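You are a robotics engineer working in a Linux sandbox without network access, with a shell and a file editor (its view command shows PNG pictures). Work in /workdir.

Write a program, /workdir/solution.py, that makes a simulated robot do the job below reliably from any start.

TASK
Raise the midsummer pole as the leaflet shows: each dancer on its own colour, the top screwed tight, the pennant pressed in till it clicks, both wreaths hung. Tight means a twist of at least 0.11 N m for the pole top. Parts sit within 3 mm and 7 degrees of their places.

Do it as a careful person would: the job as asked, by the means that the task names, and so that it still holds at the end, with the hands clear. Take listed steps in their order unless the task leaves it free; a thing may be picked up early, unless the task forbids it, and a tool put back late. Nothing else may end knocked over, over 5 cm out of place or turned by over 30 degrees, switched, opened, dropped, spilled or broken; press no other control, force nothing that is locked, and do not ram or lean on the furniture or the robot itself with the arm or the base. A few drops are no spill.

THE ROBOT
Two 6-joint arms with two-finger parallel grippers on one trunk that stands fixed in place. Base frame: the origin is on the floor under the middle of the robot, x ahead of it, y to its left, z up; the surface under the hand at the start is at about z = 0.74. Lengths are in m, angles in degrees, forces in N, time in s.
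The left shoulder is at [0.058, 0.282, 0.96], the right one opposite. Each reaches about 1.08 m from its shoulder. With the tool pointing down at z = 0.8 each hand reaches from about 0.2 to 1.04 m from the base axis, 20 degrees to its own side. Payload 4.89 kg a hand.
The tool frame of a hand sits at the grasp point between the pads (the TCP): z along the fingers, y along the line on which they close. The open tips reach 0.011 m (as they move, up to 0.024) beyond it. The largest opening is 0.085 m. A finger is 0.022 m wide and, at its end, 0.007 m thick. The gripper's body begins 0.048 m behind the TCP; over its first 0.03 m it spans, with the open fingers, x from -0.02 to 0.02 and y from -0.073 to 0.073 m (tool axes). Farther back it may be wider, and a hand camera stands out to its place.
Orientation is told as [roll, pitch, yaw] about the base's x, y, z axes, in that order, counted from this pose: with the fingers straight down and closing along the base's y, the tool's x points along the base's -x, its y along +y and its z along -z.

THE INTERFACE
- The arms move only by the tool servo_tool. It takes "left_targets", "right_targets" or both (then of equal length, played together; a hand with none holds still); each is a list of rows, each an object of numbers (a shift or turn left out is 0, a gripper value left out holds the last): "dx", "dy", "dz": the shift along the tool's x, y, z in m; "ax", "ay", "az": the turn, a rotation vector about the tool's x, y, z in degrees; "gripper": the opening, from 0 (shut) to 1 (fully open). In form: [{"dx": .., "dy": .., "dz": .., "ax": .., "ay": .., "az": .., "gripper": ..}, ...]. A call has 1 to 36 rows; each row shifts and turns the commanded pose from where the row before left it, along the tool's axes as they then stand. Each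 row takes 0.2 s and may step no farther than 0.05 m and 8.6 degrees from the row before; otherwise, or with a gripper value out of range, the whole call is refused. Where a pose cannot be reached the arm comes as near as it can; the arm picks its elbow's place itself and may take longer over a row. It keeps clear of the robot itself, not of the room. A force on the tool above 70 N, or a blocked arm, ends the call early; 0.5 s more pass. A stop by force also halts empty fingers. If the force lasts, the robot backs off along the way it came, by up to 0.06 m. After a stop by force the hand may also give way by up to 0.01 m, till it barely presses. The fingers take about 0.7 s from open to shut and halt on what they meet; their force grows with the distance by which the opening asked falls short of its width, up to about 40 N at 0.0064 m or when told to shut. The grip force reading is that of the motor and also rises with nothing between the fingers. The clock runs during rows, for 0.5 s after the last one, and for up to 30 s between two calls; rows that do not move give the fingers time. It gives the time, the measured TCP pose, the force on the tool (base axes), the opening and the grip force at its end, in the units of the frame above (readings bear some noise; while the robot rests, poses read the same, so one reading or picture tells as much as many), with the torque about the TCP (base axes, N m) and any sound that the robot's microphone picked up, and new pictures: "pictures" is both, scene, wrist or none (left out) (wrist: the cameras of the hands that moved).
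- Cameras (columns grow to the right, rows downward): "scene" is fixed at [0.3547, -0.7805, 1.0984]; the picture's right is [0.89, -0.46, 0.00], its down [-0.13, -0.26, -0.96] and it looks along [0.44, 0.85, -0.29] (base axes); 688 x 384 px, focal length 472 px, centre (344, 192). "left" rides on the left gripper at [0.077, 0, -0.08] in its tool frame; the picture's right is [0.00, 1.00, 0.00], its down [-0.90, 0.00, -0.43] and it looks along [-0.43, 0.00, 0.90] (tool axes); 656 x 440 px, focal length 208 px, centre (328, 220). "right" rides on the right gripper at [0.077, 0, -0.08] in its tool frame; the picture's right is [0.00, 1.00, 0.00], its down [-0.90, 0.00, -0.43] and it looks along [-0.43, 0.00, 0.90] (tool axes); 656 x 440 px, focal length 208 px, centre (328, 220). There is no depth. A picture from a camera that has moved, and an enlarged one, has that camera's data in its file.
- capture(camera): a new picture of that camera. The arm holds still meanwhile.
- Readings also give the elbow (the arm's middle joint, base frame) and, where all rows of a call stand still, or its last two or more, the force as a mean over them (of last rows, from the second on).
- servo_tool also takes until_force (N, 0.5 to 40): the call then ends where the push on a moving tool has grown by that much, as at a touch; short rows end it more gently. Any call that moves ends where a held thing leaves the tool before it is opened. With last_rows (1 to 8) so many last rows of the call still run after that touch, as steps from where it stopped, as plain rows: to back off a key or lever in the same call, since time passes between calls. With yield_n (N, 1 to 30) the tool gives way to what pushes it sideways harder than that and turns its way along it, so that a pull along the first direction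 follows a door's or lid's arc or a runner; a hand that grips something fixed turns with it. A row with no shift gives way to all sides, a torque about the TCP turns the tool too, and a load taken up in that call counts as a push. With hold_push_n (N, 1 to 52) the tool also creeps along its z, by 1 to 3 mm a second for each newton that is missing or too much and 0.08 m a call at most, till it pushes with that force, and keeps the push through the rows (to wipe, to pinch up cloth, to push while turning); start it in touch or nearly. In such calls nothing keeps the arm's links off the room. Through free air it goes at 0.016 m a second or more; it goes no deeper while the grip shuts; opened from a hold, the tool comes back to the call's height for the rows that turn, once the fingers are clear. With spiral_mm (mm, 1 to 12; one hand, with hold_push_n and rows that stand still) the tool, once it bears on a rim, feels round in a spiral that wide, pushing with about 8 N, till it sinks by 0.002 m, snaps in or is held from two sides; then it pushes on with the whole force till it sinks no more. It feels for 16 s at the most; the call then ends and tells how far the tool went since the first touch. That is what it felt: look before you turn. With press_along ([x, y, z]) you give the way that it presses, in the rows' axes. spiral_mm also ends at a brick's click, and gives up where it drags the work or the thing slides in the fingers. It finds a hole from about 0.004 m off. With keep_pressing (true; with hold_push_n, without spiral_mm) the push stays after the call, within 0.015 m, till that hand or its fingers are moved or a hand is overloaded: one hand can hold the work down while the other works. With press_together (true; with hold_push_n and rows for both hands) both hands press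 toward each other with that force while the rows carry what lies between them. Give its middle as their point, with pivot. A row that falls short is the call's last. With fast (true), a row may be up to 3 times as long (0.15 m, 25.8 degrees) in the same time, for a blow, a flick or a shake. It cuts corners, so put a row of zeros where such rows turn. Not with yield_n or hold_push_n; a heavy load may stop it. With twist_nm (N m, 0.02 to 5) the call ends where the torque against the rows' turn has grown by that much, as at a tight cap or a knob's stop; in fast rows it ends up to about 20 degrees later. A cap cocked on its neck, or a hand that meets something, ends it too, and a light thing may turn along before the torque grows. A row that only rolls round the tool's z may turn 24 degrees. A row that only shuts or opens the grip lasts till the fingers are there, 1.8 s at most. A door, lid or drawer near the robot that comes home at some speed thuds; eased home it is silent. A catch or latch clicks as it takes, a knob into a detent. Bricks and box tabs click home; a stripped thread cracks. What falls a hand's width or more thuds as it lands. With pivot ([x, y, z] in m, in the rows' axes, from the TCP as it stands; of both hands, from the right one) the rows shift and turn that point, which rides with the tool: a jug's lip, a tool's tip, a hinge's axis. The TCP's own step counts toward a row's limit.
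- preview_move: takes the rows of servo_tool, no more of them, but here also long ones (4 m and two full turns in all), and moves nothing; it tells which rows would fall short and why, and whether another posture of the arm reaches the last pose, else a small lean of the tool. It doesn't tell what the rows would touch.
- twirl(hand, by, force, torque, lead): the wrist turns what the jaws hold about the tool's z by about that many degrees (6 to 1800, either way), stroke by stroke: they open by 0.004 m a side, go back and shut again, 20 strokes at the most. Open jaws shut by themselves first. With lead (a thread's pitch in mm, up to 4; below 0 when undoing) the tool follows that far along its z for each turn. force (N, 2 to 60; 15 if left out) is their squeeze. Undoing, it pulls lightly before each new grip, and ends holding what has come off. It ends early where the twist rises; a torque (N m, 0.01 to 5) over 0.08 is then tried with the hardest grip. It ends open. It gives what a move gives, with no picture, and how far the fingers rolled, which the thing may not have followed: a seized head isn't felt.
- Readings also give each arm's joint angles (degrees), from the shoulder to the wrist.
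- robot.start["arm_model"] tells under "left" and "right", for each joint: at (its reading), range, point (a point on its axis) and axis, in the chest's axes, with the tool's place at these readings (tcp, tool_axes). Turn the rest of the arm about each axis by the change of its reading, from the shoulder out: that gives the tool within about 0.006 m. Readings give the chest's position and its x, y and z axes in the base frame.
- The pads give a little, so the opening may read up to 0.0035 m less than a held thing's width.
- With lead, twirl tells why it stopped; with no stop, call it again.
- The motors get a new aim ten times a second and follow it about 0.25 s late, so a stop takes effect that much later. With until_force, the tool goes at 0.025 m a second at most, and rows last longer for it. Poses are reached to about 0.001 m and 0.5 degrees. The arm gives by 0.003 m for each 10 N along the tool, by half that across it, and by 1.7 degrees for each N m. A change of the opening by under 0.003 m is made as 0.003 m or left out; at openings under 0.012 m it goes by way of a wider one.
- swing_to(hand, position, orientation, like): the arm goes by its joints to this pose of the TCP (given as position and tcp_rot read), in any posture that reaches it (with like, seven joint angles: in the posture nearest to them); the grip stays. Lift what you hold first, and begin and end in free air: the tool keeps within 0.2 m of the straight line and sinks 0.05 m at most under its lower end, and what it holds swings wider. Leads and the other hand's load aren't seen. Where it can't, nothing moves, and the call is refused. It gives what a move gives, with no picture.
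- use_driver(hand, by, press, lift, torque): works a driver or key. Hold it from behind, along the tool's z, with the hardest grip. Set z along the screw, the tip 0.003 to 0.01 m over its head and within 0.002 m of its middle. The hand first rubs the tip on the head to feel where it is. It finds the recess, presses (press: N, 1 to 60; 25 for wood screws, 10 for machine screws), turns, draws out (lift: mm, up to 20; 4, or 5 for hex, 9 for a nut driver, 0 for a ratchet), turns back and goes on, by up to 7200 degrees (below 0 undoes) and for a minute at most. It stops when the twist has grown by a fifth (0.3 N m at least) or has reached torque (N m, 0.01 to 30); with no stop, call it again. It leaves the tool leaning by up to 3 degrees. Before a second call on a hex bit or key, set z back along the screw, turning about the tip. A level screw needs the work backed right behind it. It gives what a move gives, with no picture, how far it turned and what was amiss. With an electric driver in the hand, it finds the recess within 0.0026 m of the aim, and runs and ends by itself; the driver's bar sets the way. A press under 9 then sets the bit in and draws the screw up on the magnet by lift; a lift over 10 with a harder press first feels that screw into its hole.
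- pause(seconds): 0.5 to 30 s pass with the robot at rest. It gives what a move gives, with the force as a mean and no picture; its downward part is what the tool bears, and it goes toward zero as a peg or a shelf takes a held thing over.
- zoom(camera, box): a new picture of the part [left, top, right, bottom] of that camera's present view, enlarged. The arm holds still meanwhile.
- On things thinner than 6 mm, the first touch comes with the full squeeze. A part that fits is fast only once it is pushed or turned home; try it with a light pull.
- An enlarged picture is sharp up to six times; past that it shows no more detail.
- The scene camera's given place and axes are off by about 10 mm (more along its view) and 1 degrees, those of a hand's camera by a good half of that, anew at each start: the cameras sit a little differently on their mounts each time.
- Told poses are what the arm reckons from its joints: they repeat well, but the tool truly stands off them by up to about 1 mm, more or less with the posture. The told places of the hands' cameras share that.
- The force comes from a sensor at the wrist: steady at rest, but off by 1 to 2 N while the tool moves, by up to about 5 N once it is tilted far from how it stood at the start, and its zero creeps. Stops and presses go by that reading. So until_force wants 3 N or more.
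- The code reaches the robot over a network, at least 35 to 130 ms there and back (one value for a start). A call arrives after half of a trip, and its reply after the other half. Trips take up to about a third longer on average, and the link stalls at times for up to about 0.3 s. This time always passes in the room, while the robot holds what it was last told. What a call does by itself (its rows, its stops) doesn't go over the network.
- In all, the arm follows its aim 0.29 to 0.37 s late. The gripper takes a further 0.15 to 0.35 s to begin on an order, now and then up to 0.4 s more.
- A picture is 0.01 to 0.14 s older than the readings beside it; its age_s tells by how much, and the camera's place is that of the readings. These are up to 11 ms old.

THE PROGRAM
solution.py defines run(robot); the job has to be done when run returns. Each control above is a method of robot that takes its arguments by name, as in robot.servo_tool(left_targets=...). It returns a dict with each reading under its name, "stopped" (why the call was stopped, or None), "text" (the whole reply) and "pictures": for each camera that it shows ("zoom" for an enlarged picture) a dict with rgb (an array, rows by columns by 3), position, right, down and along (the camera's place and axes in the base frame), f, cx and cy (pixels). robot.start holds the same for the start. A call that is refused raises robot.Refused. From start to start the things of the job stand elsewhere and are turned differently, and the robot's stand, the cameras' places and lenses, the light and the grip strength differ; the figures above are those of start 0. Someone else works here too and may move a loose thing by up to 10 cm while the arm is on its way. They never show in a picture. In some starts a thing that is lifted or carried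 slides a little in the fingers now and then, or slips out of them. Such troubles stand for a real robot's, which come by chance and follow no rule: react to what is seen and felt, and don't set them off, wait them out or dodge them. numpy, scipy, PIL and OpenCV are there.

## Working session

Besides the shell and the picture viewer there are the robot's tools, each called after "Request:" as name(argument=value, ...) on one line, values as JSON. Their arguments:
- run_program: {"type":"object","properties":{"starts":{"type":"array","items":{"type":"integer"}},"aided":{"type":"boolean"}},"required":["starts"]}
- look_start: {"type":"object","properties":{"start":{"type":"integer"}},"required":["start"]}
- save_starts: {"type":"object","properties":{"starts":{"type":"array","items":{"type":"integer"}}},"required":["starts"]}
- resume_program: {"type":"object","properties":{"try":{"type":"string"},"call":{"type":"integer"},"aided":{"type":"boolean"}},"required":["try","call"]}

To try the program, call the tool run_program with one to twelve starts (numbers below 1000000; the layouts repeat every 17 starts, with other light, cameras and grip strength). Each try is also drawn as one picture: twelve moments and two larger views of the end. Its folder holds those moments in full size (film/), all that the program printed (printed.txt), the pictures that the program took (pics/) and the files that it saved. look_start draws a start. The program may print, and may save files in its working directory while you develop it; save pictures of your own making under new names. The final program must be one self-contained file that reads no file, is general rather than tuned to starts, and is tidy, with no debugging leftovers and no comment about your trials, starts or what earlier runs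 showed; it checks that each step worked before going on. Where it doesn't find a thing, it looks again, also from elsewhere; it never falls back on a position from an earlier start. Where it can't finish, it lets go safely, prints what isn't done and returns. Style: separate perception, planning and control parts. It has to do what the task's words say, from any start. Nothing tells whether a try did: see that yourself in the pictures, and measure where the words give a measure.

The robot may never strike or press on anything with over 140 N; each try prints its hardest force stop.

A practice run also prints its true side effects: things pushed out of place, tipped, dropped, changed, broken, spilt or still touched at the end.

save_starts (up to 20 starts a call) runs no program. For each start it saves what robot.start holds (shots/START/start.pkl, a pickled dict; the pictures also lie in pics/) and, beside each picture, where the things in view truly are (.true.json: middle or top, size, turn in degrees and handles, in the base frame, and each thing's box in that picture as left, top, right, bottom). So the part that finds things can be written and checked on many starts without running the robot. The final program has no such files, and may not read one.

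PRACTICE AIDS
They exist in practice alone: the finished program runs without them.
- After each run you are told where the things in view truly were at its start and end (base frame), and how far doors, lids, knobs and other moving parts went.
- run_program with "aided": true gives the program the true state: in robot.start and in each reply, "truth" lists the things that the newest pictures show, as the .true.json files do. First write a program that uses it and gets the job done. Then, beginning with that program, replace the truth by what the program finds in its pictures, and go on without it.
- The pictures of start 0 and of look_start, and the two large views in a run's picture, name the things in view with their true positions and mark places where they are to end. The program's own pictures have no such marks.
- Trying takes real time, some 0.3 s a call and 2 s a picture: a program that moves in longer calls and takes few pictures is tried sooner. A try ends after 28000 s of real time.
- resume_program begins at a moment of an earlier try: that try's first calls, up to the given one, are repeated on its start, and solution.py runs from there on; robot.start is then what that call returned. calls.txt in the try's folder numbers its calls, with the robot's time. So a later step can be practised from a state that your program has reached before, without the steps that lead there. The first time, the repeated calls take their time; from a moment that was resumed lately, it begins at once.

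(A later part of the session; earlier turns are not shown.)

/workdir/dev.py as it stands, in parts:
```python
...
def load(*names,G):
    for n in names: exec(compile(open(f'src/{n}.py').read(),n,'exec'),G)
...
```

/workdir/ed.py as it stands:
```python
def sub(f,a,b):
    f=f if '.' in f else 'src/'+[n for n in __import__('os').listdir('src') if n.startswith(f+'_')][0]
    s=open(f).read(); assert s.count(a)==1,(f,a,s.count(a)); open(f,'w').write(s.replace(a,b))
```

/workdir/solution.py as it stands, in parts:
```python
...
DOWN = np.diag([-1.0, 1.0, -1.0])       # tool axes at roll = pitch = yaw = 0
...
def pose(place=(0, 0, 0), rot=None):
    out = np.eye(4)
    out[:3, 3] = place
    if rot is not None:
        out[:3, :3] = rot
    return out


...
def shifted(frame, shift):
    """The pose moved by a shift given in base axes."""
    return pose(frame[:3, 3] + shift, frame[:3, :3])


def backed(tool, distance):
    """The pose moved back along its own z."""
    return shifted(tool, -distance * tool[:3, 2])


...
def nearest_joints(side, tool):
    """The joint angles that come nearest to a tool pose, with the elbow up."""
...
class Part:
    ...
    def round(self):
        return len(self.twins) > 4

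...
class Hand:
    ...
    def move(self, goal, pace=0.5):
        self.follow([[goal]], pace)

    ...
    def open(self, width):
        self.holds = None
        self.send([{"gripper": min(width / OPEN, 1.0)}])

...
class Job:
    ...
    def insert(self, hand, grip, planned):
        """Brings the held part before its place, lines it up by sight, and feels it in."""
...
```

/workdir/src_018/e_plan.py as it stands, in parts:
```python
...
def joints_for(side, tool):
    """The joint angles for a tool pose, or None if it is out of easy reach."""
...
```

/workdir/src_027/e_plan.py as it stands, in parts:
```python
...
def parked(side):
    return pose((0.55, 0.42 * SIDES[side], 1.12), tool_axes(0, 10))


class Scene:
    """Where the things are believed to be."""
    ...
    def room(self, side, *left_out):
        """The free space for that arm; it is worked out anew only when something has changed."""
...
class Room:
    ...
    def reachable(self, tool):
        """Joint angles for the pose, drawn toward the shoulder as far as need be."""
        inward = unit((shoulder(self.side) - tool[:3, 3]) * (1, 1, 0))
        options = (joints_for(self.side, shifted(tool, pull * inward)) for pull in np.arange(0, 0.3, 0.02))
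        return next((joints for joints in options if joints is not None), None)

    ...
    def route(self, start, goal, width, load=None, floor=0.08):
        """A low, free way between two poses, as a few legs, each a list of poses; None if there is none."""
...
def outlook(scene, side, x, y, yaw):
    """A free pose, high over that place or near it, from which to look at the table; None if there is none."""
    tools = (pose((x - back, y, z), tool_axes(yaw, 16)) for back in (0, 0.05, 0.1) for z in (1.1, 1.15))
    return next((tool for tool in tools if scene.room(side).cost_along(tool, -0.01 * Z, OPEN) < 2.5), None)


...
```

View /workdir/tmp/m.png

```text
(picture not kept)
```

```bash
cd /workdir; cat src/a2_arm.py
```

```text
# =============================================================================
# KINEMATICS of the arms
# =============================================================================
SIDES = {"left": 1, "right": -1}
UPPER_ARM, FOREARM, WRIST_ASIDE, WRIST, HAND = 0.425, 0.392, 0.134, 0.1, 0.242
JOINT_RANGES = np.array([(-110, 110), (-60, 105), (14, 150), (-55, 265), (-62, 62), (-171, 171)])


def other_side(side):
    return "left" if side == "right" else "right"


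def shoulder(side):
    return np.array([0.06, 0.42 * SIDES[side], 0.96])


def nearest_joints(side, tool):
    """The joint angles that come nearest to a tool pose, with the elbow up."""
    along = tool[:3, 2]
    wrist = tool[:3, 3] - HAND * along - shoulder(side)
    swing = heading(wrist) + np.degrees(np.arcsin(SIDES[side] * WRIST_ASIDE / max(norm(wrist[:2]), WRIST_ASIDE)))
    ahead, aside = level(swing), level(swing + 90)
    cock, lean = np.arcsin(np.clip(along @ aside, -1, 1)), np.arctan2(along @ ahead, -along[2])
    out, up = wrist @ ahead - WRIST * np.cos(lean), wrist[2] - WRIST * np.sin(lean)
    bend = np.arccos(np.clip((out ** 2 + up ** 2 - UPPER_ARM ** 2 - FOREARM ** 2) / (2 * UPPER_ARM * FOREARM), -1, 1))
    lift = np.arctan2(out, up) - np.arctan2(FOREARM * np.sin(bend), UPPER_ARM + FOREARM * np.cos(bend))
    link = np.cos(lean) * ahead + np.sin(lean) * Z
    roll = np.arctan2(link @ tool[:3, 1], -link @ tool[:3, 0])
    return np.r_[swing, np.degrees([lift, bend, lift + bend + lean, cock, roll])]


def joints_for(side, tool):
    """The joint angles for a tool pose, or None if it is out of easy reach."""
    if norm((tool[:3, 3] - HAND * tool[:3, 2] - shoulder(side))[:2]) < 0.2:
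        return None
    joints = nearest_joints(side, tool)
    return joints if ((joints > JOINT_RANGES[:, 0]) & (joints < JOINT_RANGES[:, 1])).all() else None


def arm_at(side, joints):
    """The tool's pose at these joint angles, and the two ends of each link near it."""
    swing, lift, bend, pitch, cock, roll = joints
    plane = turn(Z, swing)
    elbow = shoulder(side) + UPPER_ARM * plane @ turn(Y, lift)[:, 2]
    knuckle = elbow + FOREARM * plane @ turn(Y, lift + bend)[:, 2]
    wrist_axes = plane @ turn(Y, lift + bend - pitch)
    link, inward = wrist_axes[:, 0], -SIDES[side] * plane[:, 1]
    bracket = knuckle + WRIST_ASIDE * inward
    wrist = bracket + WRIST * link
    rot = wrist_axes @ turn(X, cock) @ DOWN @ turn(Z, roll)
    links = [(elbow, knuckle), (knuckle - 0.035 * inward, bracket), (bracket - 0.01 * link, wrist),
             (wrist - 0.015 * rot[:, 2], wrist + 0.09 * rot[:, 2])]
    return pose(wrist + HAND * rot[:, 2], rot), np.array(links)


def corrected(side, tool, errors):
    """Where the tool stands that is told to be at that pose, if the joints' readings have these errors."""
    joints = nearest_joints(side, tool)
    return tool @ inverse(arm_at(side, joints)[0]) @ arm_at(side, joints + errors)[0]
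```

```bash
cd /workdir; cat > tmp/e3.py <<'EOF'
import sys; sys.path.insert(0,'/workdir')
from ed import sub
sub('f','''        """Opens the fingers, and draws them back from what they are round."""
        (width, back), self.way_out = self.way_out, None
        self.open(width)
        self.move(backed(self.aim, back), 0.3)
''','''        """Opens the fingers, and draws them back from what they are round, but never downward."""
        (width, back), self.way_out = self.way_out, None
        self.open(width)
        self.move(shifted(backed(self.aim, back), back * max(self.aim[2, 2], 0) * Z), 0.3)
''')
sub('e','''        ends = self.reachable(start), joints_for(self.side, goal)
        if ends[0] is None or ends[1] is None:
            return None
''','''        eased_in = self.reachable(start)
        ends = nearest_joints(self.side, start) if eased_in is None else eased_in, joints_for(self.side, goal)
        if ends[1] is None:
            return None
''')
EOF
python tmp/e3.py; sed -i 's/eased_in/drawn_in/g' src/e_plan.py; ./build.sh; awk 'length>120' solution.py; diff tmp/solution_027.py solution.py; cat > t51.py <<'EOF'
from pl import *
np.set_printoptions(precision=3,suppress=True)
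D=pickle.load(open('runs/028_start228/log.pkl','rb')); sc=Scene(); sc.frames=D['frames']
T=lambda r:pose(r['right_position'],Rotation.from_euler('xyz',r['right_tcp_rot'],degrees=True).as_matrix()@DOWN)
a=T(D['log'][283][2]); level_back=shifted(backed(a,.05),.05*max(a[2,2],0)*Z); print('back-off',level_back[:3,3]-a[:3,3],nearest_joints('right',level_back))
for nm,s in (('stuck',T(D['log'][284][2])),('level',level_back)):
  for g in (parked('right'),outlook(sc,'right',.7,-.33,0)):
    legs=sc.room('right').route(s,g,.014); print(nm,legs and [l[-1][:3,3] for l in legs],legs and legs[0][0][:3,3]-s[:3,3])
EOF
OMP_NUM_THREADS=1 timeout 60 python t51.py
```

```text
1473,1474c1473,1475
<         ends = self.reachable(start), joints_for(self.side, goal)
<         if ends[0] is None or ends[1] is None:
---
>         drawn_in = self.reachable(start)
>         ends = nearest_joints(self.side, start) if drawn_in is None else drawn_in, joints_for(self.side, goal)
>         if ends[1] is None:
2015c2016
<         """Opens the fingers, and draws them back from what they are round."""
---
>         """Opens the fingers, and draws them back from what they are round, but never downward."""
2018c2019
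<         self.move(backed(self.aim, back), 0.3)
---
>         self.move(shifted(backed(self.aim, back), back * max(self.aim[2, 2], 0) * Z), 0.3)
back-off [-0.036 -0.032  0.   ] [ 10.585  57.263 100.255 265.846  30.087   8.835]
stuck [array([ 0.677, -0.044,  1.045]), array([ 0.55, -0.42,  1.12]), array([ 0.55, -0.42,  1.12])] [0.    0.    0.008]
stuck [array([ 0.677, -0.044,  1.045]), array([ 0.7 , -0.33,  1.1 ]), array([ 0.7 , -0.33,  1.1 ])] [0.    0.    0.008]
level [array([ 0.676, -0.045,  1.041]), array([ 0.55, -0.42,  1.12]), array([ 0.55, -0.42,  1.12])] [0.    0.    0.007]
level [array([ 0.676, -0.045,  1.041]), array([ 0.7 , -0.33,  1.1 ]), array([ 0.7 , -0.33,  1.1 ])] [0.    0.    0.007]
```

```bash
cd /workdir; rm -rf src_029; cp -r src src_029; cp solution.py tmp/solution_029.py; grep -c "development only" solution.py
```

```text
0
```

Request:
run_program(starts=[228,174,534,552,570,588,606,624,642,660,678,696])

```text
start 228: the program ran to its end; ended at 1103 s after 559 calls; force stops 0; side effects: none; picture: runs/029_start228/film.png
truly, at the start (base frame, m): maypole foot middle [0.882, 0.055, 0.756], turned -38.0 degrees; peg dancer middle [0.949, 0.22, 0.766], turned 19.0 degrees; peg dancer middle [0.679, 0.259, 0.766], turned -8.0 degrees; peg dancer middle [0.675, 0.073, 0.766], turned -92.0 degrees; peg dancer middle [0.799, 0.288, 0.766], turned -21.0 degrees; peg dancer middle [0.835, -0.102, 0.766], turned 5.0 degrees; garlanded pole middle [0.81, -0.29, 0.842], turned -90.0 degrees; crossbar middle [0.684, -0.186, 0.746], turned -46.0 degrees; flower wreath middle [0.938, 0.375, 0.747], turned 25.0 degrees; flower wreath middle [0.878, 0.213, 0.747], turned 96.0 degrees; pole top middle [0.968, -0.262, 0.752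], turned 88.0 degrees; pennant middle [0.835, -0.206, 0.777], turned 10.0 degrees
truly, at the end (base frame, m): maypole foot middle [0.738, -0.03, 0.756], turned -90.0 degrees; peg dancer middle [0.791, -0.03, 0.788], turned 90.0 degrees; peg dancer middle [0.754, 0.02, 0.788], turned 162.0 degrees; peg dancer middle [0.695, 0.001, 0.788], turned -127.0 degrees; peg dancer middle [0.696, -0.061, 0.788], turned -57.0 degrees; peg dancer middle [0.755, -0.08, 0.788], turned 18.0 degrees; garlanded pole middle [0.738, -0.03, 0.84], turned -92.0 degrees; crossbar middle [0.738, -0.03, 0.918], turned -92.0 degrees; flower wreath middle [0.74, 0.043, 0.886], turned 88.0 degrees; flower wreath middle [0.734, -0.102, 0.886], turned 88.0 degrees; pole top middle [0.738, -0.03, 0.951], turned -179.0 degrees; pennant middle [0.738, -0.054, 1.0], turned -90.0 degrees; address label middle [0.785, 0.62, 0.815], turned -90.0 degrees
The pole stands.

start 174: the program ran to its end; ended at 1255 s after 604 calls; force stops 0; side effects: none; picture: runs/029_start174/film.png
truly, at the start (base frame, m): maypole foot middle [0.9, -0.036, 0.756], turned 128.0 degrees; peg dancer middle [0.792, -0.198, 0.766], turned 117.0 degrees; peg dancer middle [0.813, 0.112, 0.766], turned -83.0 degrees; peg dancer middle [0.75, 0.003, 0.766], turned 134.0 degrees; peg dancer middle [0.726, -0.13, 0.766], turned 4.0 degrees; peg dancer middle [0.791, 0.213, 0.766], turned -37.0 degrees; garlanded pole middle [0.81, -0.34, 0.842], turned -90.0 degrees; crossbar middle [0.697, -0.255, 0.746], turned -97.0 degrees; flower wreath middle [0.965, 0.239, 0.747], turned -94.0 degrees; flower wreath middle [0.67, 0.008, 0.747], turned -94.0 degrees; pole top middle [0.877, -0.377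, 0.752], turned 46.0 degrees; pennant middle [0.835, -0.256, 0.777], turned 10.0 degrees
truly, at the end (base frame, m): maypole foot middle [0.781, -0.038, 0.756], turned 91.0 degrees; peg dancer middle [0.728, -0.038, 0.788], turned -88.0 degrees; peg dancer middle [0.766, -0.088, 0.788], turned -19.0 degrees; peg dancer middle [0.824, -0.068, 0.788], turned 55.0 degrees; peg dancer middle [0.824, -0.006, 0.788], turned 125.0 degrees; peg dancer middle [0.764, 0.012, 0.788], turned -162.0 degrees; garlanded pole middle [0.781, -0.037, 0.84], turned -89.0 degrees; crossbar middle [0.781, -0.037, 0.918], turned -89.0 degrees; flower wreath middle [0.78, 0.034, 0.886], turned -89.0 degrees; flower wreath middle [0.782, -0.106, 0.886], turned 84.0 degrees; pole top middle [0.781, -0.037, 0.951], turned 162.0 degrees; pennant middle [0.78, -0.013, 1.0], turned 93.0 degrees; address label middle [0.785, 0.57, 0.815], turned -90.0 degrees
truly, parts that move: green mailer right inner wall turns from 90 (shut) to 0 (open) degrees: 0 at the start, 0 to 0 on the way, 0 at the end
Mishap: the crossbar slipped out of the fingers
The pole stands.

start 534: the program ran to its end; ended at 1448 s after 684 calls; force stops 0; side effects: none; picture: runs/029_start534/film.png
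truly, at the start (base frame, m): maypole foot middle [0.882, 0.055, 0.756], turned -38.0 degrees; peg dancer middle [0.949, 0.22, 0.766], turned 19.0 degrees; peg dancer middle [0.679, 0.259, 0.766], turned -8.0 degrees; peg dancer middle [0.675, 0.073, 0.766], turned -92.0 degrees; peg dancer middle [0.799, 0.288, 0.766], turned -21.0 degrees; peg dancer middle [0.835, -0.102, 0.766], turned 5.0 degrees; garlanded pole middle [0.81, -0.29, 0.842], turned -90.0 degrees; crossbar middle [0.684, -0.186, 0.746], turned -46.0 degrees; flower wreath middle [0.938, 0.375, 0.747], turned 25.0 degrees; flower wreath middle [0.878, 0.213, 0.747], turned 96.0 degrees; pole top middle [0.968, -0.262, 0.752], turned 88.0 degrees; pennant middle [0.835, -0.206, 0.777], turned 10.0 degrees
truly, at the end (base frame, m): maypole foot middle [0.741, -0.03, 0.756], turned -90.0 degrees; peg dancer middle [0.794, -0.029, 0.788], turned 91.0 degrees; peg dancer middle [0.757, 0.02, 0.788], turned 163.0 degrees; peg dancer middle [0.698, 0.001, 0.788], turned -128.0 degrees; peg dancer middle [0.698, -0.061, 0.788], turned -56.0 degrees; peg dancer middle [0.758, -0.081, 0.788], turned 19.0 degrees; garlanded pole middle [0.741, -0.03, 0.84], turned -92.0 degrees; crossbar middle [0.74, -0.03, 0.918], turned -92.0 degrees; flower wreath middle [0.744, 0.042, 0.886], turned 88.0 degrees; flower wreath middle [0.738, -0.102, 0.886], turned 88.0 degrees; pole top middle [0.741, -0.03, 0.951], turned 138.0 degrees; pennant middle [0.741, -0.054, 1.0], turned -89.0 degrees; address label middle [0.785, 0.62, 0.815], turned -90.0 degrees
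Mishap: the left wreath slipped out of the fingers
Mishap: the left wreath slipped out of the fingers
Mishap: the left arm was held up
Mishap: the left arm was held up
The pole stands.

start 552: the program ran to its end; ended at 1340 s after 641 calls; force stops 0; side effects: none; picture: runs/029_start552/film.png
truly, at the start (base frame, m): maypole foot middle [0.733, -0.007, 0.756], turned -19.0 degrees; peg dancer middle [0.71, 0.157, 0.766], turned 6.0 degrees; peg dancer middle [0.979, -0.025, 0.766], turned -51.0 degrees; peg dancer middle [0.868, 0.315, 0.766], turned 160.0 degrees; peg dancer middle [0.88, 0.116, 0.766], turned -111.0 degrees; peg dancer middle [1.019, 0.322, 0.766], turned -10.0 degrees; garlanded pole middle [0.81, -0.29, 0.842], turned -90.0 degrees; crossbar middle [0.72, -0.255, 0.746], turned 97.0 degrees; flower wreath middle [0.852, 0.408, 0.751], turned 152.0 degrees; flower wreath middle [0.734, 0.351, 0.747], turned 116.0 degrees; pole top middle [0.914, -0.075, 0.752], turned 19.0 degrees; pennant middle [0.835, -0.206, 0.777], turned 10.0 degrees
truly, at the end (base frame, m): maypole foot middle [0.731, -0.011, 0.756], turned -90.0 degrees; peg dancer middle [0.784, -0.01, 0.788], turned 90.0 degrees; peg dancer middle [0.747, 0.04, 0.788], turned 164.0 degrees; peg dancer middle [0.688, 0.02, 0.788], turned -126.0 degrees; peg dancer middle [0.689, -0.042, 0.788], turned -52.0 degrees; peg dancer middle [0.748, -0.061, 0.788], turned 19.0 degrees; garlanded pole middle [0.731, -0.011, 0.84], turned -91.0 degrees; crossbar middle [0.731, -0.011, 0.918], turned 89.0 degrees; flower wreath middle [0.732, 0.062, 0.886], turned 89.0 degrees; flower wreath middle [0.729, -0.083, 0.886], turned 89.0 degrees; pole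 top middle [0.731, -0.011, 0.951], turned 91.0 degrees; pennant middle [0.731, -0.035, 1.0], turned -90.0 degrees; address label middle [0.785, 0.62, 0.815], turned -90.0 degrees
truly, parts that move: green mailer right inner wall turns from 90 (shut) to 0 (open) degrees: 0 at the start, 0 to 0 on the way, 0 at the end; green mailer right wall top turns from 90 (shut) to 0 (open) degrees: 0 at the start, 0 to 0 on the way, 0 at the end
Mishap: the top is not where it was
Mishap: the left arm finds no free way
The pole stands.

start 570: the program ran to its end; ended at 2060 s after 912 calls; force stops 0; side effects: none; picture: runs/029_start570/film.png
truly, at the start (base frame, m): maypole foot middle [0.816, 0.025, 0.756], turned 135.0 degrees; peg dancer middle [0.897, 0.46, 0.766], turned -116.0 degrees; peg dancer middle [0.739, 0.422, 0.766], turned 165.0 degrees; peg dancer middle [0.887, 0.182, 0.766], turned 112.0 degrees; peg dancer middle [0.682, 0.381, 0.766], turned -38.0 degrees; peg dancer middle [0.665, 0.19, 0.766], turned 69.0 degrees; garlanded pole middle [0.81, -0.19, 0.842], turned -90.0 degrees; crossbar middle [0.655, 0.015, 0.746], turned -100.0 degrees; flower wreath middle [0.927, 0.293, 0.747], turned 178.0 degrees; flower wreath middle [0.751, 0.276, 0.747], turned -25.0 degrees; pole top middle [0.719, -0.147, 0.752], turned 168.0 degrees; pennant middle [0.835, -0.106, 0.777], turned 10.0 degrees
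truly, at the end (base frame, m): maypole foot middle [0.755, -0.002, 0.756], turned 91.0 degrees; peg dancer middle [0.702, -0.003, 0.788], turned -88.0 degrees; peg dancer middle [0.739, -0.052, 0.788], turned -16.0 degrees; peg dancer middle [0.798, -0.032, 0.788], turned 55.0 degrees; peg dancer middle [0.798, 0.03, 0.788], turned 129.0 degrees; peg dancer middle [0.738, 0.048, 0.788], turned -160.0 degrees; garlanded pole middle [0.755, -0.002, 0.84], turned -89.0 degrees; crossbar middle [0.755, -0.002, 0.918], turned -89.0 degrees; flower wreath middle [0.755, 0.07, 0.886], turned 91.0 degrees; flower wreath middle [0.756, -0.074, 0.886], turned 91.0 degrees; pole top middle [0.755, -0.002, 0.951], turned -109.0 degrees; pennant middle [0.755, 0.023, 1.0], turned 91.0 degrees
truly, parts that move: green mailer right inner wall turns from 90 (shut) to 0 (open) degrees: 0 at the start, 0 to 0 on the way, 0 at the end
Mishap: the white dancer slipped out of the fingers
Mishap: the yellow dancer slipped out of the fingers
Mishap: the right arm was held up
Mishap: the pennant does not go back
Mishap: the pennant is not in its place
Mishap: the pennant is nowhere to be seen
Mishap: the left wreath slipped out of the fingers
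Mishap: the right wreath slipped out of the fingers
The pole stands.

start 588: the program ran to its end; ended at 1085 s after 547 calls; force stops 0; side effects: none; picture: runs/029_start588/film.png
truly, at the start (base frame, m): maypole foot middle [0.86, 0.005, 0.756], turned 18.0 degrees; peg dancer middle [0.863, 0.159, 0.766], turned 71.0 degrees; peg dancer middle [0.834, 0.273, 0.766], turned -114.0 degrees; peg dancer middle [0.784, 0.129, 0.766], turned 82.0 degrees; peg dancer middle [0.686, 0.309, 0.766], turned -30.0 degrees; peg dancer middle [0.756, 0.308, 0.766], turned -36.0 degrees; garlanded pole middle [0.81, -0.29, 0.842], turned -90.0 degrees; crossbar middle [0.808, -0.126, 0.746], turned 173.0 degrees; flower wreath middle [0.897, 0.325, 0.747], turned -2.0 degrees; flower wreath middle [0.693, 0.12, 0.747], turned 122.0 degrees; pole top middle [0.669, -0.08, 0.752], turned -171.0 degrees; pennant middle [0.835, -0.206, 0.777], turned 10.0 degrees
truly, at the end (base frame, m): maypole foot middle [0.751, 0.001, 0.756], turned 90.0 degrees; peg dancer middle [0.699, 0.001, 0.788], turned -91.0 degrees; peg dancer middle [0.735, -0.05, 0.788], turned -20.0 degrees; peg dancer middle [0.794, -0.031, 0.788], turned 52.0 degrees; peg dancer middle [0.794, 0.032, 0.788], turned 126.0 degrees; peg dancer middle [0.734, 0.051, 0.788], turned -164.0 degrees; garlanded pole middle [0.751, 0.001, 0.84], turned -93.0 degrees; crossbar middle [0.751, 0.0, 0.918], turned -93.0 degrees; flower wreath middle [0.754, 0.073, 0.886], turned 87.0 degrees; flower wreath middle [0.749, -0.071, 0.886], turned 87.0 degrees; pole top middle [0.751, 0.001, 0.951], turned 69.0 degrees; pennant middle [0.751, 0.025, 1.0], turned 90.0 degrees; address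 label middle [0.785, 0.62, 0.815], turned -90.0 degrees
The pole stands.

start 606: the program ran to its end; ended at 1085 s after 549 calls; force stops 0; side effects: none; picture: runs/029_start606/film.png
truly, at the start (base frame, m): maypole foot middle [0.79, 0.082, 0.756], turned 175.0 degrees; peg dancer middle [0.724, 0.302, 0.766], turned -61.0 degrees; peg dancer middle [0.661, 0.183, 0.766], turned 164.0 degrees; peg dancer middle [0.72, 0.209, 0.766], turned 77.0 degrees; peg dancer middle [0.654, 0.47, 0.766], turned 130.0 degrees; peg dancer middle [0.753, 0.35, 0.766], turned 146.0 degrees; garlanded pole middle [0.81, -0.24, 0.842], turned -90.0 degrees; crossbar middle [0.888, -0.067, 0.746], turned -10.0 degrees; flower wreath middle [0.986, 0.439, 0.747], turned -58.0 degrees; flower wreath middle [0.829, 0.265, 0.747], turned -103.0 degrees; pole top middle [0.954, -0.164, 0.752], turned 109.0 degrees; pennant middle [0.835, -0.156, 0.777], turned 10.0 degrees; address label middle [0.785, 0.67, 0.815], turned -90.0 degrees; label feeder middle [0.811, 0.67, 0.777], turned -90.0 degrees
truly, at the end (base frame, m): maypole foot middle [0.721, 0.011, 0.756], turned 91.0 degrees; peg dancer middle [0.667, 0.01, 0.788], turned -88.0 degrees; peg dancer middle [0.705, -0.04, 0.788], turned -15.0 degrees; peg dancer middle [0.764, -0.019, 0.788], turned 54.0 degrees; peg dancer middle [0.763, 0.042, 0.788], turned 130.0 degrees; peg dancer middle [0.704, 0.061, 0.788], turned -159.0 degrees; garlanded pole middle [0.721, 0.011, 0.84], turned -91.0 degrees; crossbar middle [0.721, 0.011, 0.918], turned 86.0 degrees; flower wreath middle [0.725, 0.084, 0.886], turned 85.0 degrees; flower wreath middle [0.716, -0.061, 0.886], turned 86.0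 degrees; pole top middle [0.721, 0.011, 0.951], turned 137.0 degrees; pennant middle [0.72, 0.035, 1.0], turned 91.0 degrees
truly, parts that move: green mailer right inner wall turns from 90 (shut) to 0 (open) degrees: 0 at the start, 0 to 0 on the way, 0 at the end; green mailer right wall top turns from 90 (shut) to 0 (open) degrees: 0 at the start, 0 to 0 on the way, 0 at the end
Mishap: the foot is not where it was
The pole stands.

start 624: the program ran to its end; ended at 1154 s after 574 calls; force stops 0; side effects: none; picture: runs/029_start624/film.png
truly, at the start (base frame, m): maypole foot middle [0.878, 0.05, 0.756], turned 145.0 degrees; peg dancer middle [0.783, 0.25, 0.766], turned -127.0 degrees; peg dancer middle [0.685, 0.014, 0.766], turned 152.0 degrees; peg dancer middle [0.644, 0.2, 0.766], turned 117.0 degrees; peg dancer middle [0.843, 0.268, 0.766], turned -77.0 degrees; peg dancer middle [0.818, 0.201, 0.766], turned -69.0 degrees; garlanded pole middle [0.81, -0.19, 0.842], turned -90.0 degrees; crossbar middle [0.666, -0.182, 0.746], turned -104.0 degrees; flower wreath middle [0.805, 0.577, 0.747], turned -61.0 degrees; flower wreath middle [0.711, 0.109, 0.747], turned 115.0 degrees; pole top middle [0.95, -0.292, 0.752], turned -176.0 degrees; pennant middle [0.835, -0.106, 0.777], turned 10.0 degrees
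truly, at the end (base frame, m): maypole foot middle [0.72, -0.01, 0.756], turned 90.0 degrees; peg dancer middle [0.667, -0.009, 0.788], turned -90.0 degrees; peg dancer middle [0.704, -0.06, 0.788], turned -19.0 degrees; peg dancer middle [0.763, -0.041, 0.788], turned 52.0 degrees; peg dancer middle [0.763, 0.021, 0.788], turned 127.0 degrees; peg dancer middle [0.704, 0.041, 0.788], turned -161.0 degrees; garlanded pole middle [0.72, -0.009, 0.84], turned -93.0 degrees; crossbar middle [0.72, -0.009, 0.918], turned -93.0 degrees; flower wreath middle [0.724, 0.063, 0.886], turned 87.0 degrees; flower wreath middle [0.717, -0.08, 0.886], turned 88.0 degrees; pole top middle [0.72, -0.009, 0.951], turned -107.0 degrees; pennant middle [0.72, 0.015, 1.0], turned 90.0 degrees
truly, parts that move: green mailer right inner wall turns from 90 (shut) to 0 (open) degrees: 0 at the start, 0 to 0 on the way, 0 at the end; green mailer right wall top turns from 90 (shut) to 0 (open) degrees: 0 at the start, 0 to 0 on the way, 0 at the end
The pole stands.

start 642: the program ran to its end; ended at 1122 s after 522 calls; force stops 0; side effects: none; picture: runs/029_start642/film.png
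truly, at the start (base frame, m): maypole foot middle [0.715, 0.059, 0.756], turned -176.0 degrees; peg dancer middle [0.666, 0.321, 0.766], turned -98.0 degrees; peg dancer middle [0.838, 0.286, 0.766], turned 65.0 degrees; peg dancer middle [0.742, 0.251, 0.766], turned 170.0 degrees; peg dancer middle [0.664, 0.175, 0.766], turned 174.0 degrees; peg dancer middle [0.84, 0.064, 0.766], turned -34.0 degrees; garlanded pole middle [0.81, -0.29, 0.842], turned -90.0 degrees; crossbar middle [0.864, -0.131, 0.746], turned 11.0 degrees; flower wreath middle [0.849, 0.206, 0.747], turned 116.0 degrees; flower wreath middle [0.925, 0.361, 0.747], turned -125.0 degrees; pole top middle [0.704, -0.38, 0.752], turned -136.0 degrees; pennant middle [0.835, -0.206, 0.777], turned 10.0 degrees; address label middle [0.785, 0.62, 0.815], turned -90.0 degrees; label feeder middle [0.811, 0.62, 0.777], turned -90.0 degrees
truly, at the end (base frame, m): maypole foot middle [0.721, -0.004, 0.756], turned -94.0 degrees; peg dancer middle [0.773, -0.008, 0.788], turned 87.0 degrees; peg dancer middle [0.74, 0.045, 0.788], turned 159.0 degrees; peg dancer middle [0.68, 0.03, 0.788], turned -127.0 degrees; peg dancer middle [0.676, -0.032, 0.788], turned -58.0 degrees; peg dancer middle [0.734, -0.055, 0.788], turned 15.0 degrees; garlanded pole middle [0.721, -0.004, 0.84], turned -96.0 degrees; crossbar middle [0.721, -0.004, 0.918], turned 84.0 degrees; flower wreath middle [0.714, -0.076, 0.886], turned 84.0 degrees; flower wreath middle [0.727, 0.068, 0.886], turned 84.0 degrees; pole top middle [0.721, -0.004, 0.951], turned 156.0 degrees; pennant middle [0.719, -0.029, 1.0], turned -94.0 degrees; address label middle [0.785, 0.62, 0.815], turned -90.0 degrees
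The pole stands.

start 660: the program ran to its end; ended at 1119 s after 544 calls; force stops 0; side effects: none; picture: runs/029_start660/film.png
truly, at the start (base frame, m): maypole foot middle [0.845, -0.11, 0.756], turned -2.0 degrees; peg dancer middle [0.897, 0.188, 0.766], turned -23.0 degrees; peg dancer middle [1.04, 0.001, 0.766], turned -50.0 degrees; peg dancer middle [0.728, 0.26, 0.766], turned 80.0 degrees; peg dancer middle [0.748, 0.308, 0.766], turned -12.0 degrees; peg dancer middle [0.679, -0.036, 0.766], turned 125.0 degrees; garlanded pole middle [0.81, -0.39, 0.842], turned -90.0 degrees; crossbar middle [0.65, -0.329, 0.746], turned 86.0 degrees; flower wreath middle [0.715, 0.13, 0.747], turned 105.0 degrees; flower wreath middle [0.869, 0.394, 0.747], turned 57.0 degrees; pole top middle [0.743, -0.269, 0.752], turned -73.0 degrees; pennant middle [0.835, -0.306, 0.777], turned 10.0 degrees; address label middle [0.785, 0.52, 0.815], turned -90.0 degrees
truly, at the end (base frame, m): maypole foot middle [0.78, -0.049, 0.756], turned -90.0 degrees; peg dancer middle [0.833, -0.048, 0.788], turned 88.0 degrees; peg dancer middle [0.796, 0.001, 0.788], turned 161.0 degrees; peg dancer middle [0.738, -0.018, 0.788], turned -126.0 degrees; peg dancer middle [0.737, -0.08, 0.788], turned -53.0 degrees; peg dancer middle [0.797, -0.099, 0.788], turned 20.0 degrees; garlanded pole middle [0.78, -0.049, 0.84], turned -92.0 degrees; crossbar middle [0.78, -0.049, 0.918], turned 88.0 degrees; flower wreath middle [0.777, -0.121, 0.886], turned 88.0 degrees; flower wreath middle [0.783, 0.023, 0.886], turned 88.0 degrees; pole top middle [0.78, -0.049, 0.951], turned 159.0 degrees; pennant middle [0.78, -0.073, 1.0], turned -90.0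 degrees; address label middle [0.785, 0.52, 0.815], turned -90.0 degrees; label feeder middle [0.811, 0.52, 0.777], turned -90.0 degrees
truly, parts that move: green mailer right inner wall turns from 90 (shut) to 0 (open) degrees: 0 at the start, 0 to 0 on the way, 0 at the end; green mailer right wall top turns from 90 (shut) to 0 (open) degrees: 0 at the start, 0 to 0 on the way, 0 at the end
The pole stands.

start 678: the program ran to its end; ended at 1148 s after 573 calls; force stops 0; side effects: none; picture: runs/029_start678/film.png
truly, at the start (base frame, m): maypole foot middle [0.897, -0.054, 0.756], turned -167.0 degrees; peg dancer middle [0.658, -0.096, 0.766], turned 99.0 degrees; peg dancer middle [0.775, -0.106, 0.766], turned 124.0 degrees; peg dancer middle [0.802, 0.143, 0.766], turned -15.0 degrees; peg dancer middle [0.895, 0.388, 0.766], turned 150.0 degrees; peg dancer middle [0.665, 0.202, 0.766], turned 126.0 degrees; garlanded pole middle [0.81, -0.29, 0.842], turned -90.0 degrees; crossbar middle [0.972, -0.291, 0.746], turned -97.0 degrees; flower wreath middle [0.977, 0.144, 0.747], turned -18.0 degrees; flower wreath middle [0.788, 0.482, 0.747], turned 167.0 degrees; pole top middle [0.722, -0.343, 0.752], turned 83.0 degrees; pennant middle [0.835, -0.206, 0.777], turned 10.0 degrees; address label middle [0.785, 0.62, 0.815], turned -90.0 degrees
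truly, at the end (base frame, m): maypole foot middle [0.721, 0.019, 0.756], turned -91.0 degrees; peg dancer middle [0.775, 0.018, 0.788], turned 85.0 degrees; peg dancer middle [0.739, 0.068, 0.788], turned 162.0 degrees; peg dancer middle [0.679, 0.05, 0.788], turned -128.0 degrees; peg dancer middle [0.678, -0.012, 0.788], turned -56.0 degrees; peg dancer middle [0.736, -0.032, 0.788], turned 18.0 degrees; garlanded pole middle [0.722, 0.018, 0.84], turned -91.0 degrees; crossbar middle [0.722, 0.018, 0.918], turned -90.0 degrees; flower wreath middle [0.72, -0.054, 0.886], turned -90.0 degrees; flower wreath middle [0.721, 0.09, 0.886], turned 90.0 degrees; pole top middle [0.722, 0.018, 0.951], turned -110.0 degrees; pennant middle [0.721, -0.006, 1.0], turned -91.0 degrees; address label middle [0.785, 0.62, 0.815], turned -90.0 degrees
truly, parts that move: green mailer right inner wall turns from 90 (shut) to 0 (open) degrees: 0 at the start, 0 to 0 on the way, 0 at the end; green mailer right wall top turns from 90 (shut) to 0 (open) degrees: 0 at the start, 0 to 0 on the way, 0 at the end
Mishap: the right wreath slipped out of the fingers
The pole stands.

start 696: the program ran to its end; ended at 1177 s after 563 calls; force stops 0; side effects: none; picture: runs/029_start696/film.png
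truly, at the start (base frame, m): maypole foot middle [0.83, -0.128, 0.756], turned -16.0 degrees; peg dancer middle [0.649, -0.137, 0.766], turned -91.0 degrees; peg dancer middle [0.836, 0.021, 0.766], turned -170.0 degrees; peg dancer middle [0.761, 0.073, 0.766], turned -128.0 degrees; peg dancer middle [0.786, 0.404, 0.766], turned 82.0 degrees; peg dancer middle [0.934, 0.023, 0.766], turned -27.0 degrees; garlanded pole middle [0.81, -0.34, 0.842], turned -90.0 degrees; crossbar middle [0.711, -0.176, 0.746], turned -91.0 degrees; flower wreath middle [0.817, 0.204, 0.747], turned 156.0 degrees; flower wreath middle [0.987, 0.318, 0.747], turned 173.0 degrees; pole top middle [0.888, -0.351, 0.752], turned 176.0 degrees; pennant middle [0.835, -0.256, 0.777], turned 10.0 degrees
truly, at the end (base frame, m): maypole foot middle [0.741, -0.06, 0.756], turned -90.0 degrees; peg dancer middle [0.794, -0.06, 0.788], turned 89.0 degrees; peg dancer middle [0.758, -0.009, 0.788], turned 160.0 degrees; peg dancer middle [0.699, -0.029, 0.788], turned -128.0 degrees; peg dancer middle [0.699, -0.091, 0.788], turned -53.0 degrees; peg dancer middle [0.757, -0.11, 0.788], turned 19.0 degrees; garlanded pole middle [0.741, -0.06, 0.84], turned -93.0 degrees; crossbar middle [0.741, -0.06, 0.918], turned -93.0 degrees; flower wreath middle [0.739, -0.132, 0.886], turned 87.0 degrees; flower wreath middle [0.744, 0.012, 0.886], turned 86.0 degrees; pole top middle [0.741, -0.06, 0.951], turned 137.0 degrees; pennant middle [0.741, -0.084, 1.0], turned -90.0 degrees; address label middle [0.785, 0.57, 0.815], turned -90.0 degrees
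truly, parts that move: green mailer right inner wall turns from 90 (shut) to 0 (open) degrees: 0 at the start, 0 to 0 on the way, 0 at the end; green mailer right wall top turns from 90 (shut) to 0 (open) degrees: 0 at the start, 0 to 0 on the way, 0 at the end
The pole stands.
```

```bash
cd /workdir && cmp solution.py runs/029_start228/solution.py && echo same && cat t48.py && ls runs | tail -14
```

```text
same
import glob,json,numpy as np
from PIL import Image,ImageDraw
ends={318:(.729,-.01),336:(.719,-.002),354:(.782,-.049),372:(.721,.02),390:(.742,-.059),408:(.711,.068),426:(.709,.051),444:(.739,-.031),462:(.77,-.049),480:(.782,-.05),498:(.72,.02),516:(.711,.069)}
W=Image.new('RGB',(1600,1200))
for k,(s,(x,y)) in enumerate(ends.items()):
    best=None
    for f in sorted(glob.glob(f'runs/027_start{s}/pics/*.json'),key=lambda f:int(f.split('/')[-1].split('_')[0]))[-8:]:
        j=json.load(open(f)); R=np.array([j['right'],j['down'],j['along']]); im=Image.open(f[:-5]+'.png').convert('RGB')
        P=np.array([(x+a,y+b,z) for a,b,z in [(-.08,-.08,.74),(.08,.08,.74),(.08,-.08,.74),(-.08,.08,.74),(0,-.1,.92),(0,.1,.92),(0,-.05,1.03),(0,.05,1.03)]])
        c=(P-j['position'])@R.T; p=c[:,:2]/c[:,2:]*j['f']+(j['cx'],j['cy'])
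        ins=((p>0)&(p<im.size)).all(axis=1).sum()
        key=(ins,np.ptp(p,axis=0).max())
        if c[:,2].min()>.03 and (best is None or key>best[0]): best=key,im,p
    _,im,p=best; m=(p.min(0)+p.max(0))/2; h=np.ptp(p,axis=0).max()/2+4
    t=im.crop((*(m-h),*(m+h))).resize((400,400),Image.LANCZOS); ImageDraw.Draw(t).text((4,4),str(s),fill='magenta'); W.paste(t,(k%4*400,k//4*400))
W.save('tmp/m.png')
027_start516
028_start228
029_start174
029_start228
029_start534
029_start552
029_start570
029_start588
029_start606
029_start624
029_start642
029_start660
029_start678
029_start696
```

```bash
cd /workdir && sed -e 's/027_start/029_start/' -e 's/^ends=.*/ends={228:(.738,-.03),174:(.781,-.038),534:(.741,-.03),552:(.731,-.011),570:(.755,-.002),588:(.751,.001),606:(.721,.011),624:(.72,-.01),642:(.721,-.004),660:(.78,-.049),678:(.721,.019),696:(.741,-.06)}/' t48.py > t49.py && python t49.py && ls runs/029_start174 && for s in 228 174 534 552 570 588 606 624 642 660 678 696; do echo "== $s"; tail -n 12 runs/029_start$s/printed.txt; done
```

```text
calls.txt
film
film.png
pics
printed.txt
solution.py
== 228
The pole stands.
== 174
Mishap: the crossbar slipped out of the fingers
The pole stands.
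== 534
Mishap: the left wreath slipped out of the fingers
Mishap: the left wreath slipped out of the fingers
Mishap: the left arm was held up
Mishap: the left arm was held up
The pole stands.
== 552
Mishap: the top is not where it was
Mishap: the left arm finds no free way
The pole stands.
== 570
Mishap: the white dancer slipped out of the fingers
Mishap: the yellow dancer slipped out of the fingers
Mishap: the right arm was held up
Mishap: the pennant does not go back
Mishap: the pennant is not in its place
Mishap: the pennant is nowhere to be seen
Mishap: the left wreath slipped out of the fingers
Mishap: the right wreath slipped out of the fingers
The pole stands.
== 588
The pole stands.
== 606
Mishap: the foot is not where it was
The pole stands.
== 624
The pole stands.
== 642
The pole stands.
== 660
The pole stands.
== 678
Mishap: the right wreath slipped out of the fingers
The pole stands.
== 696
The pole stands.
```

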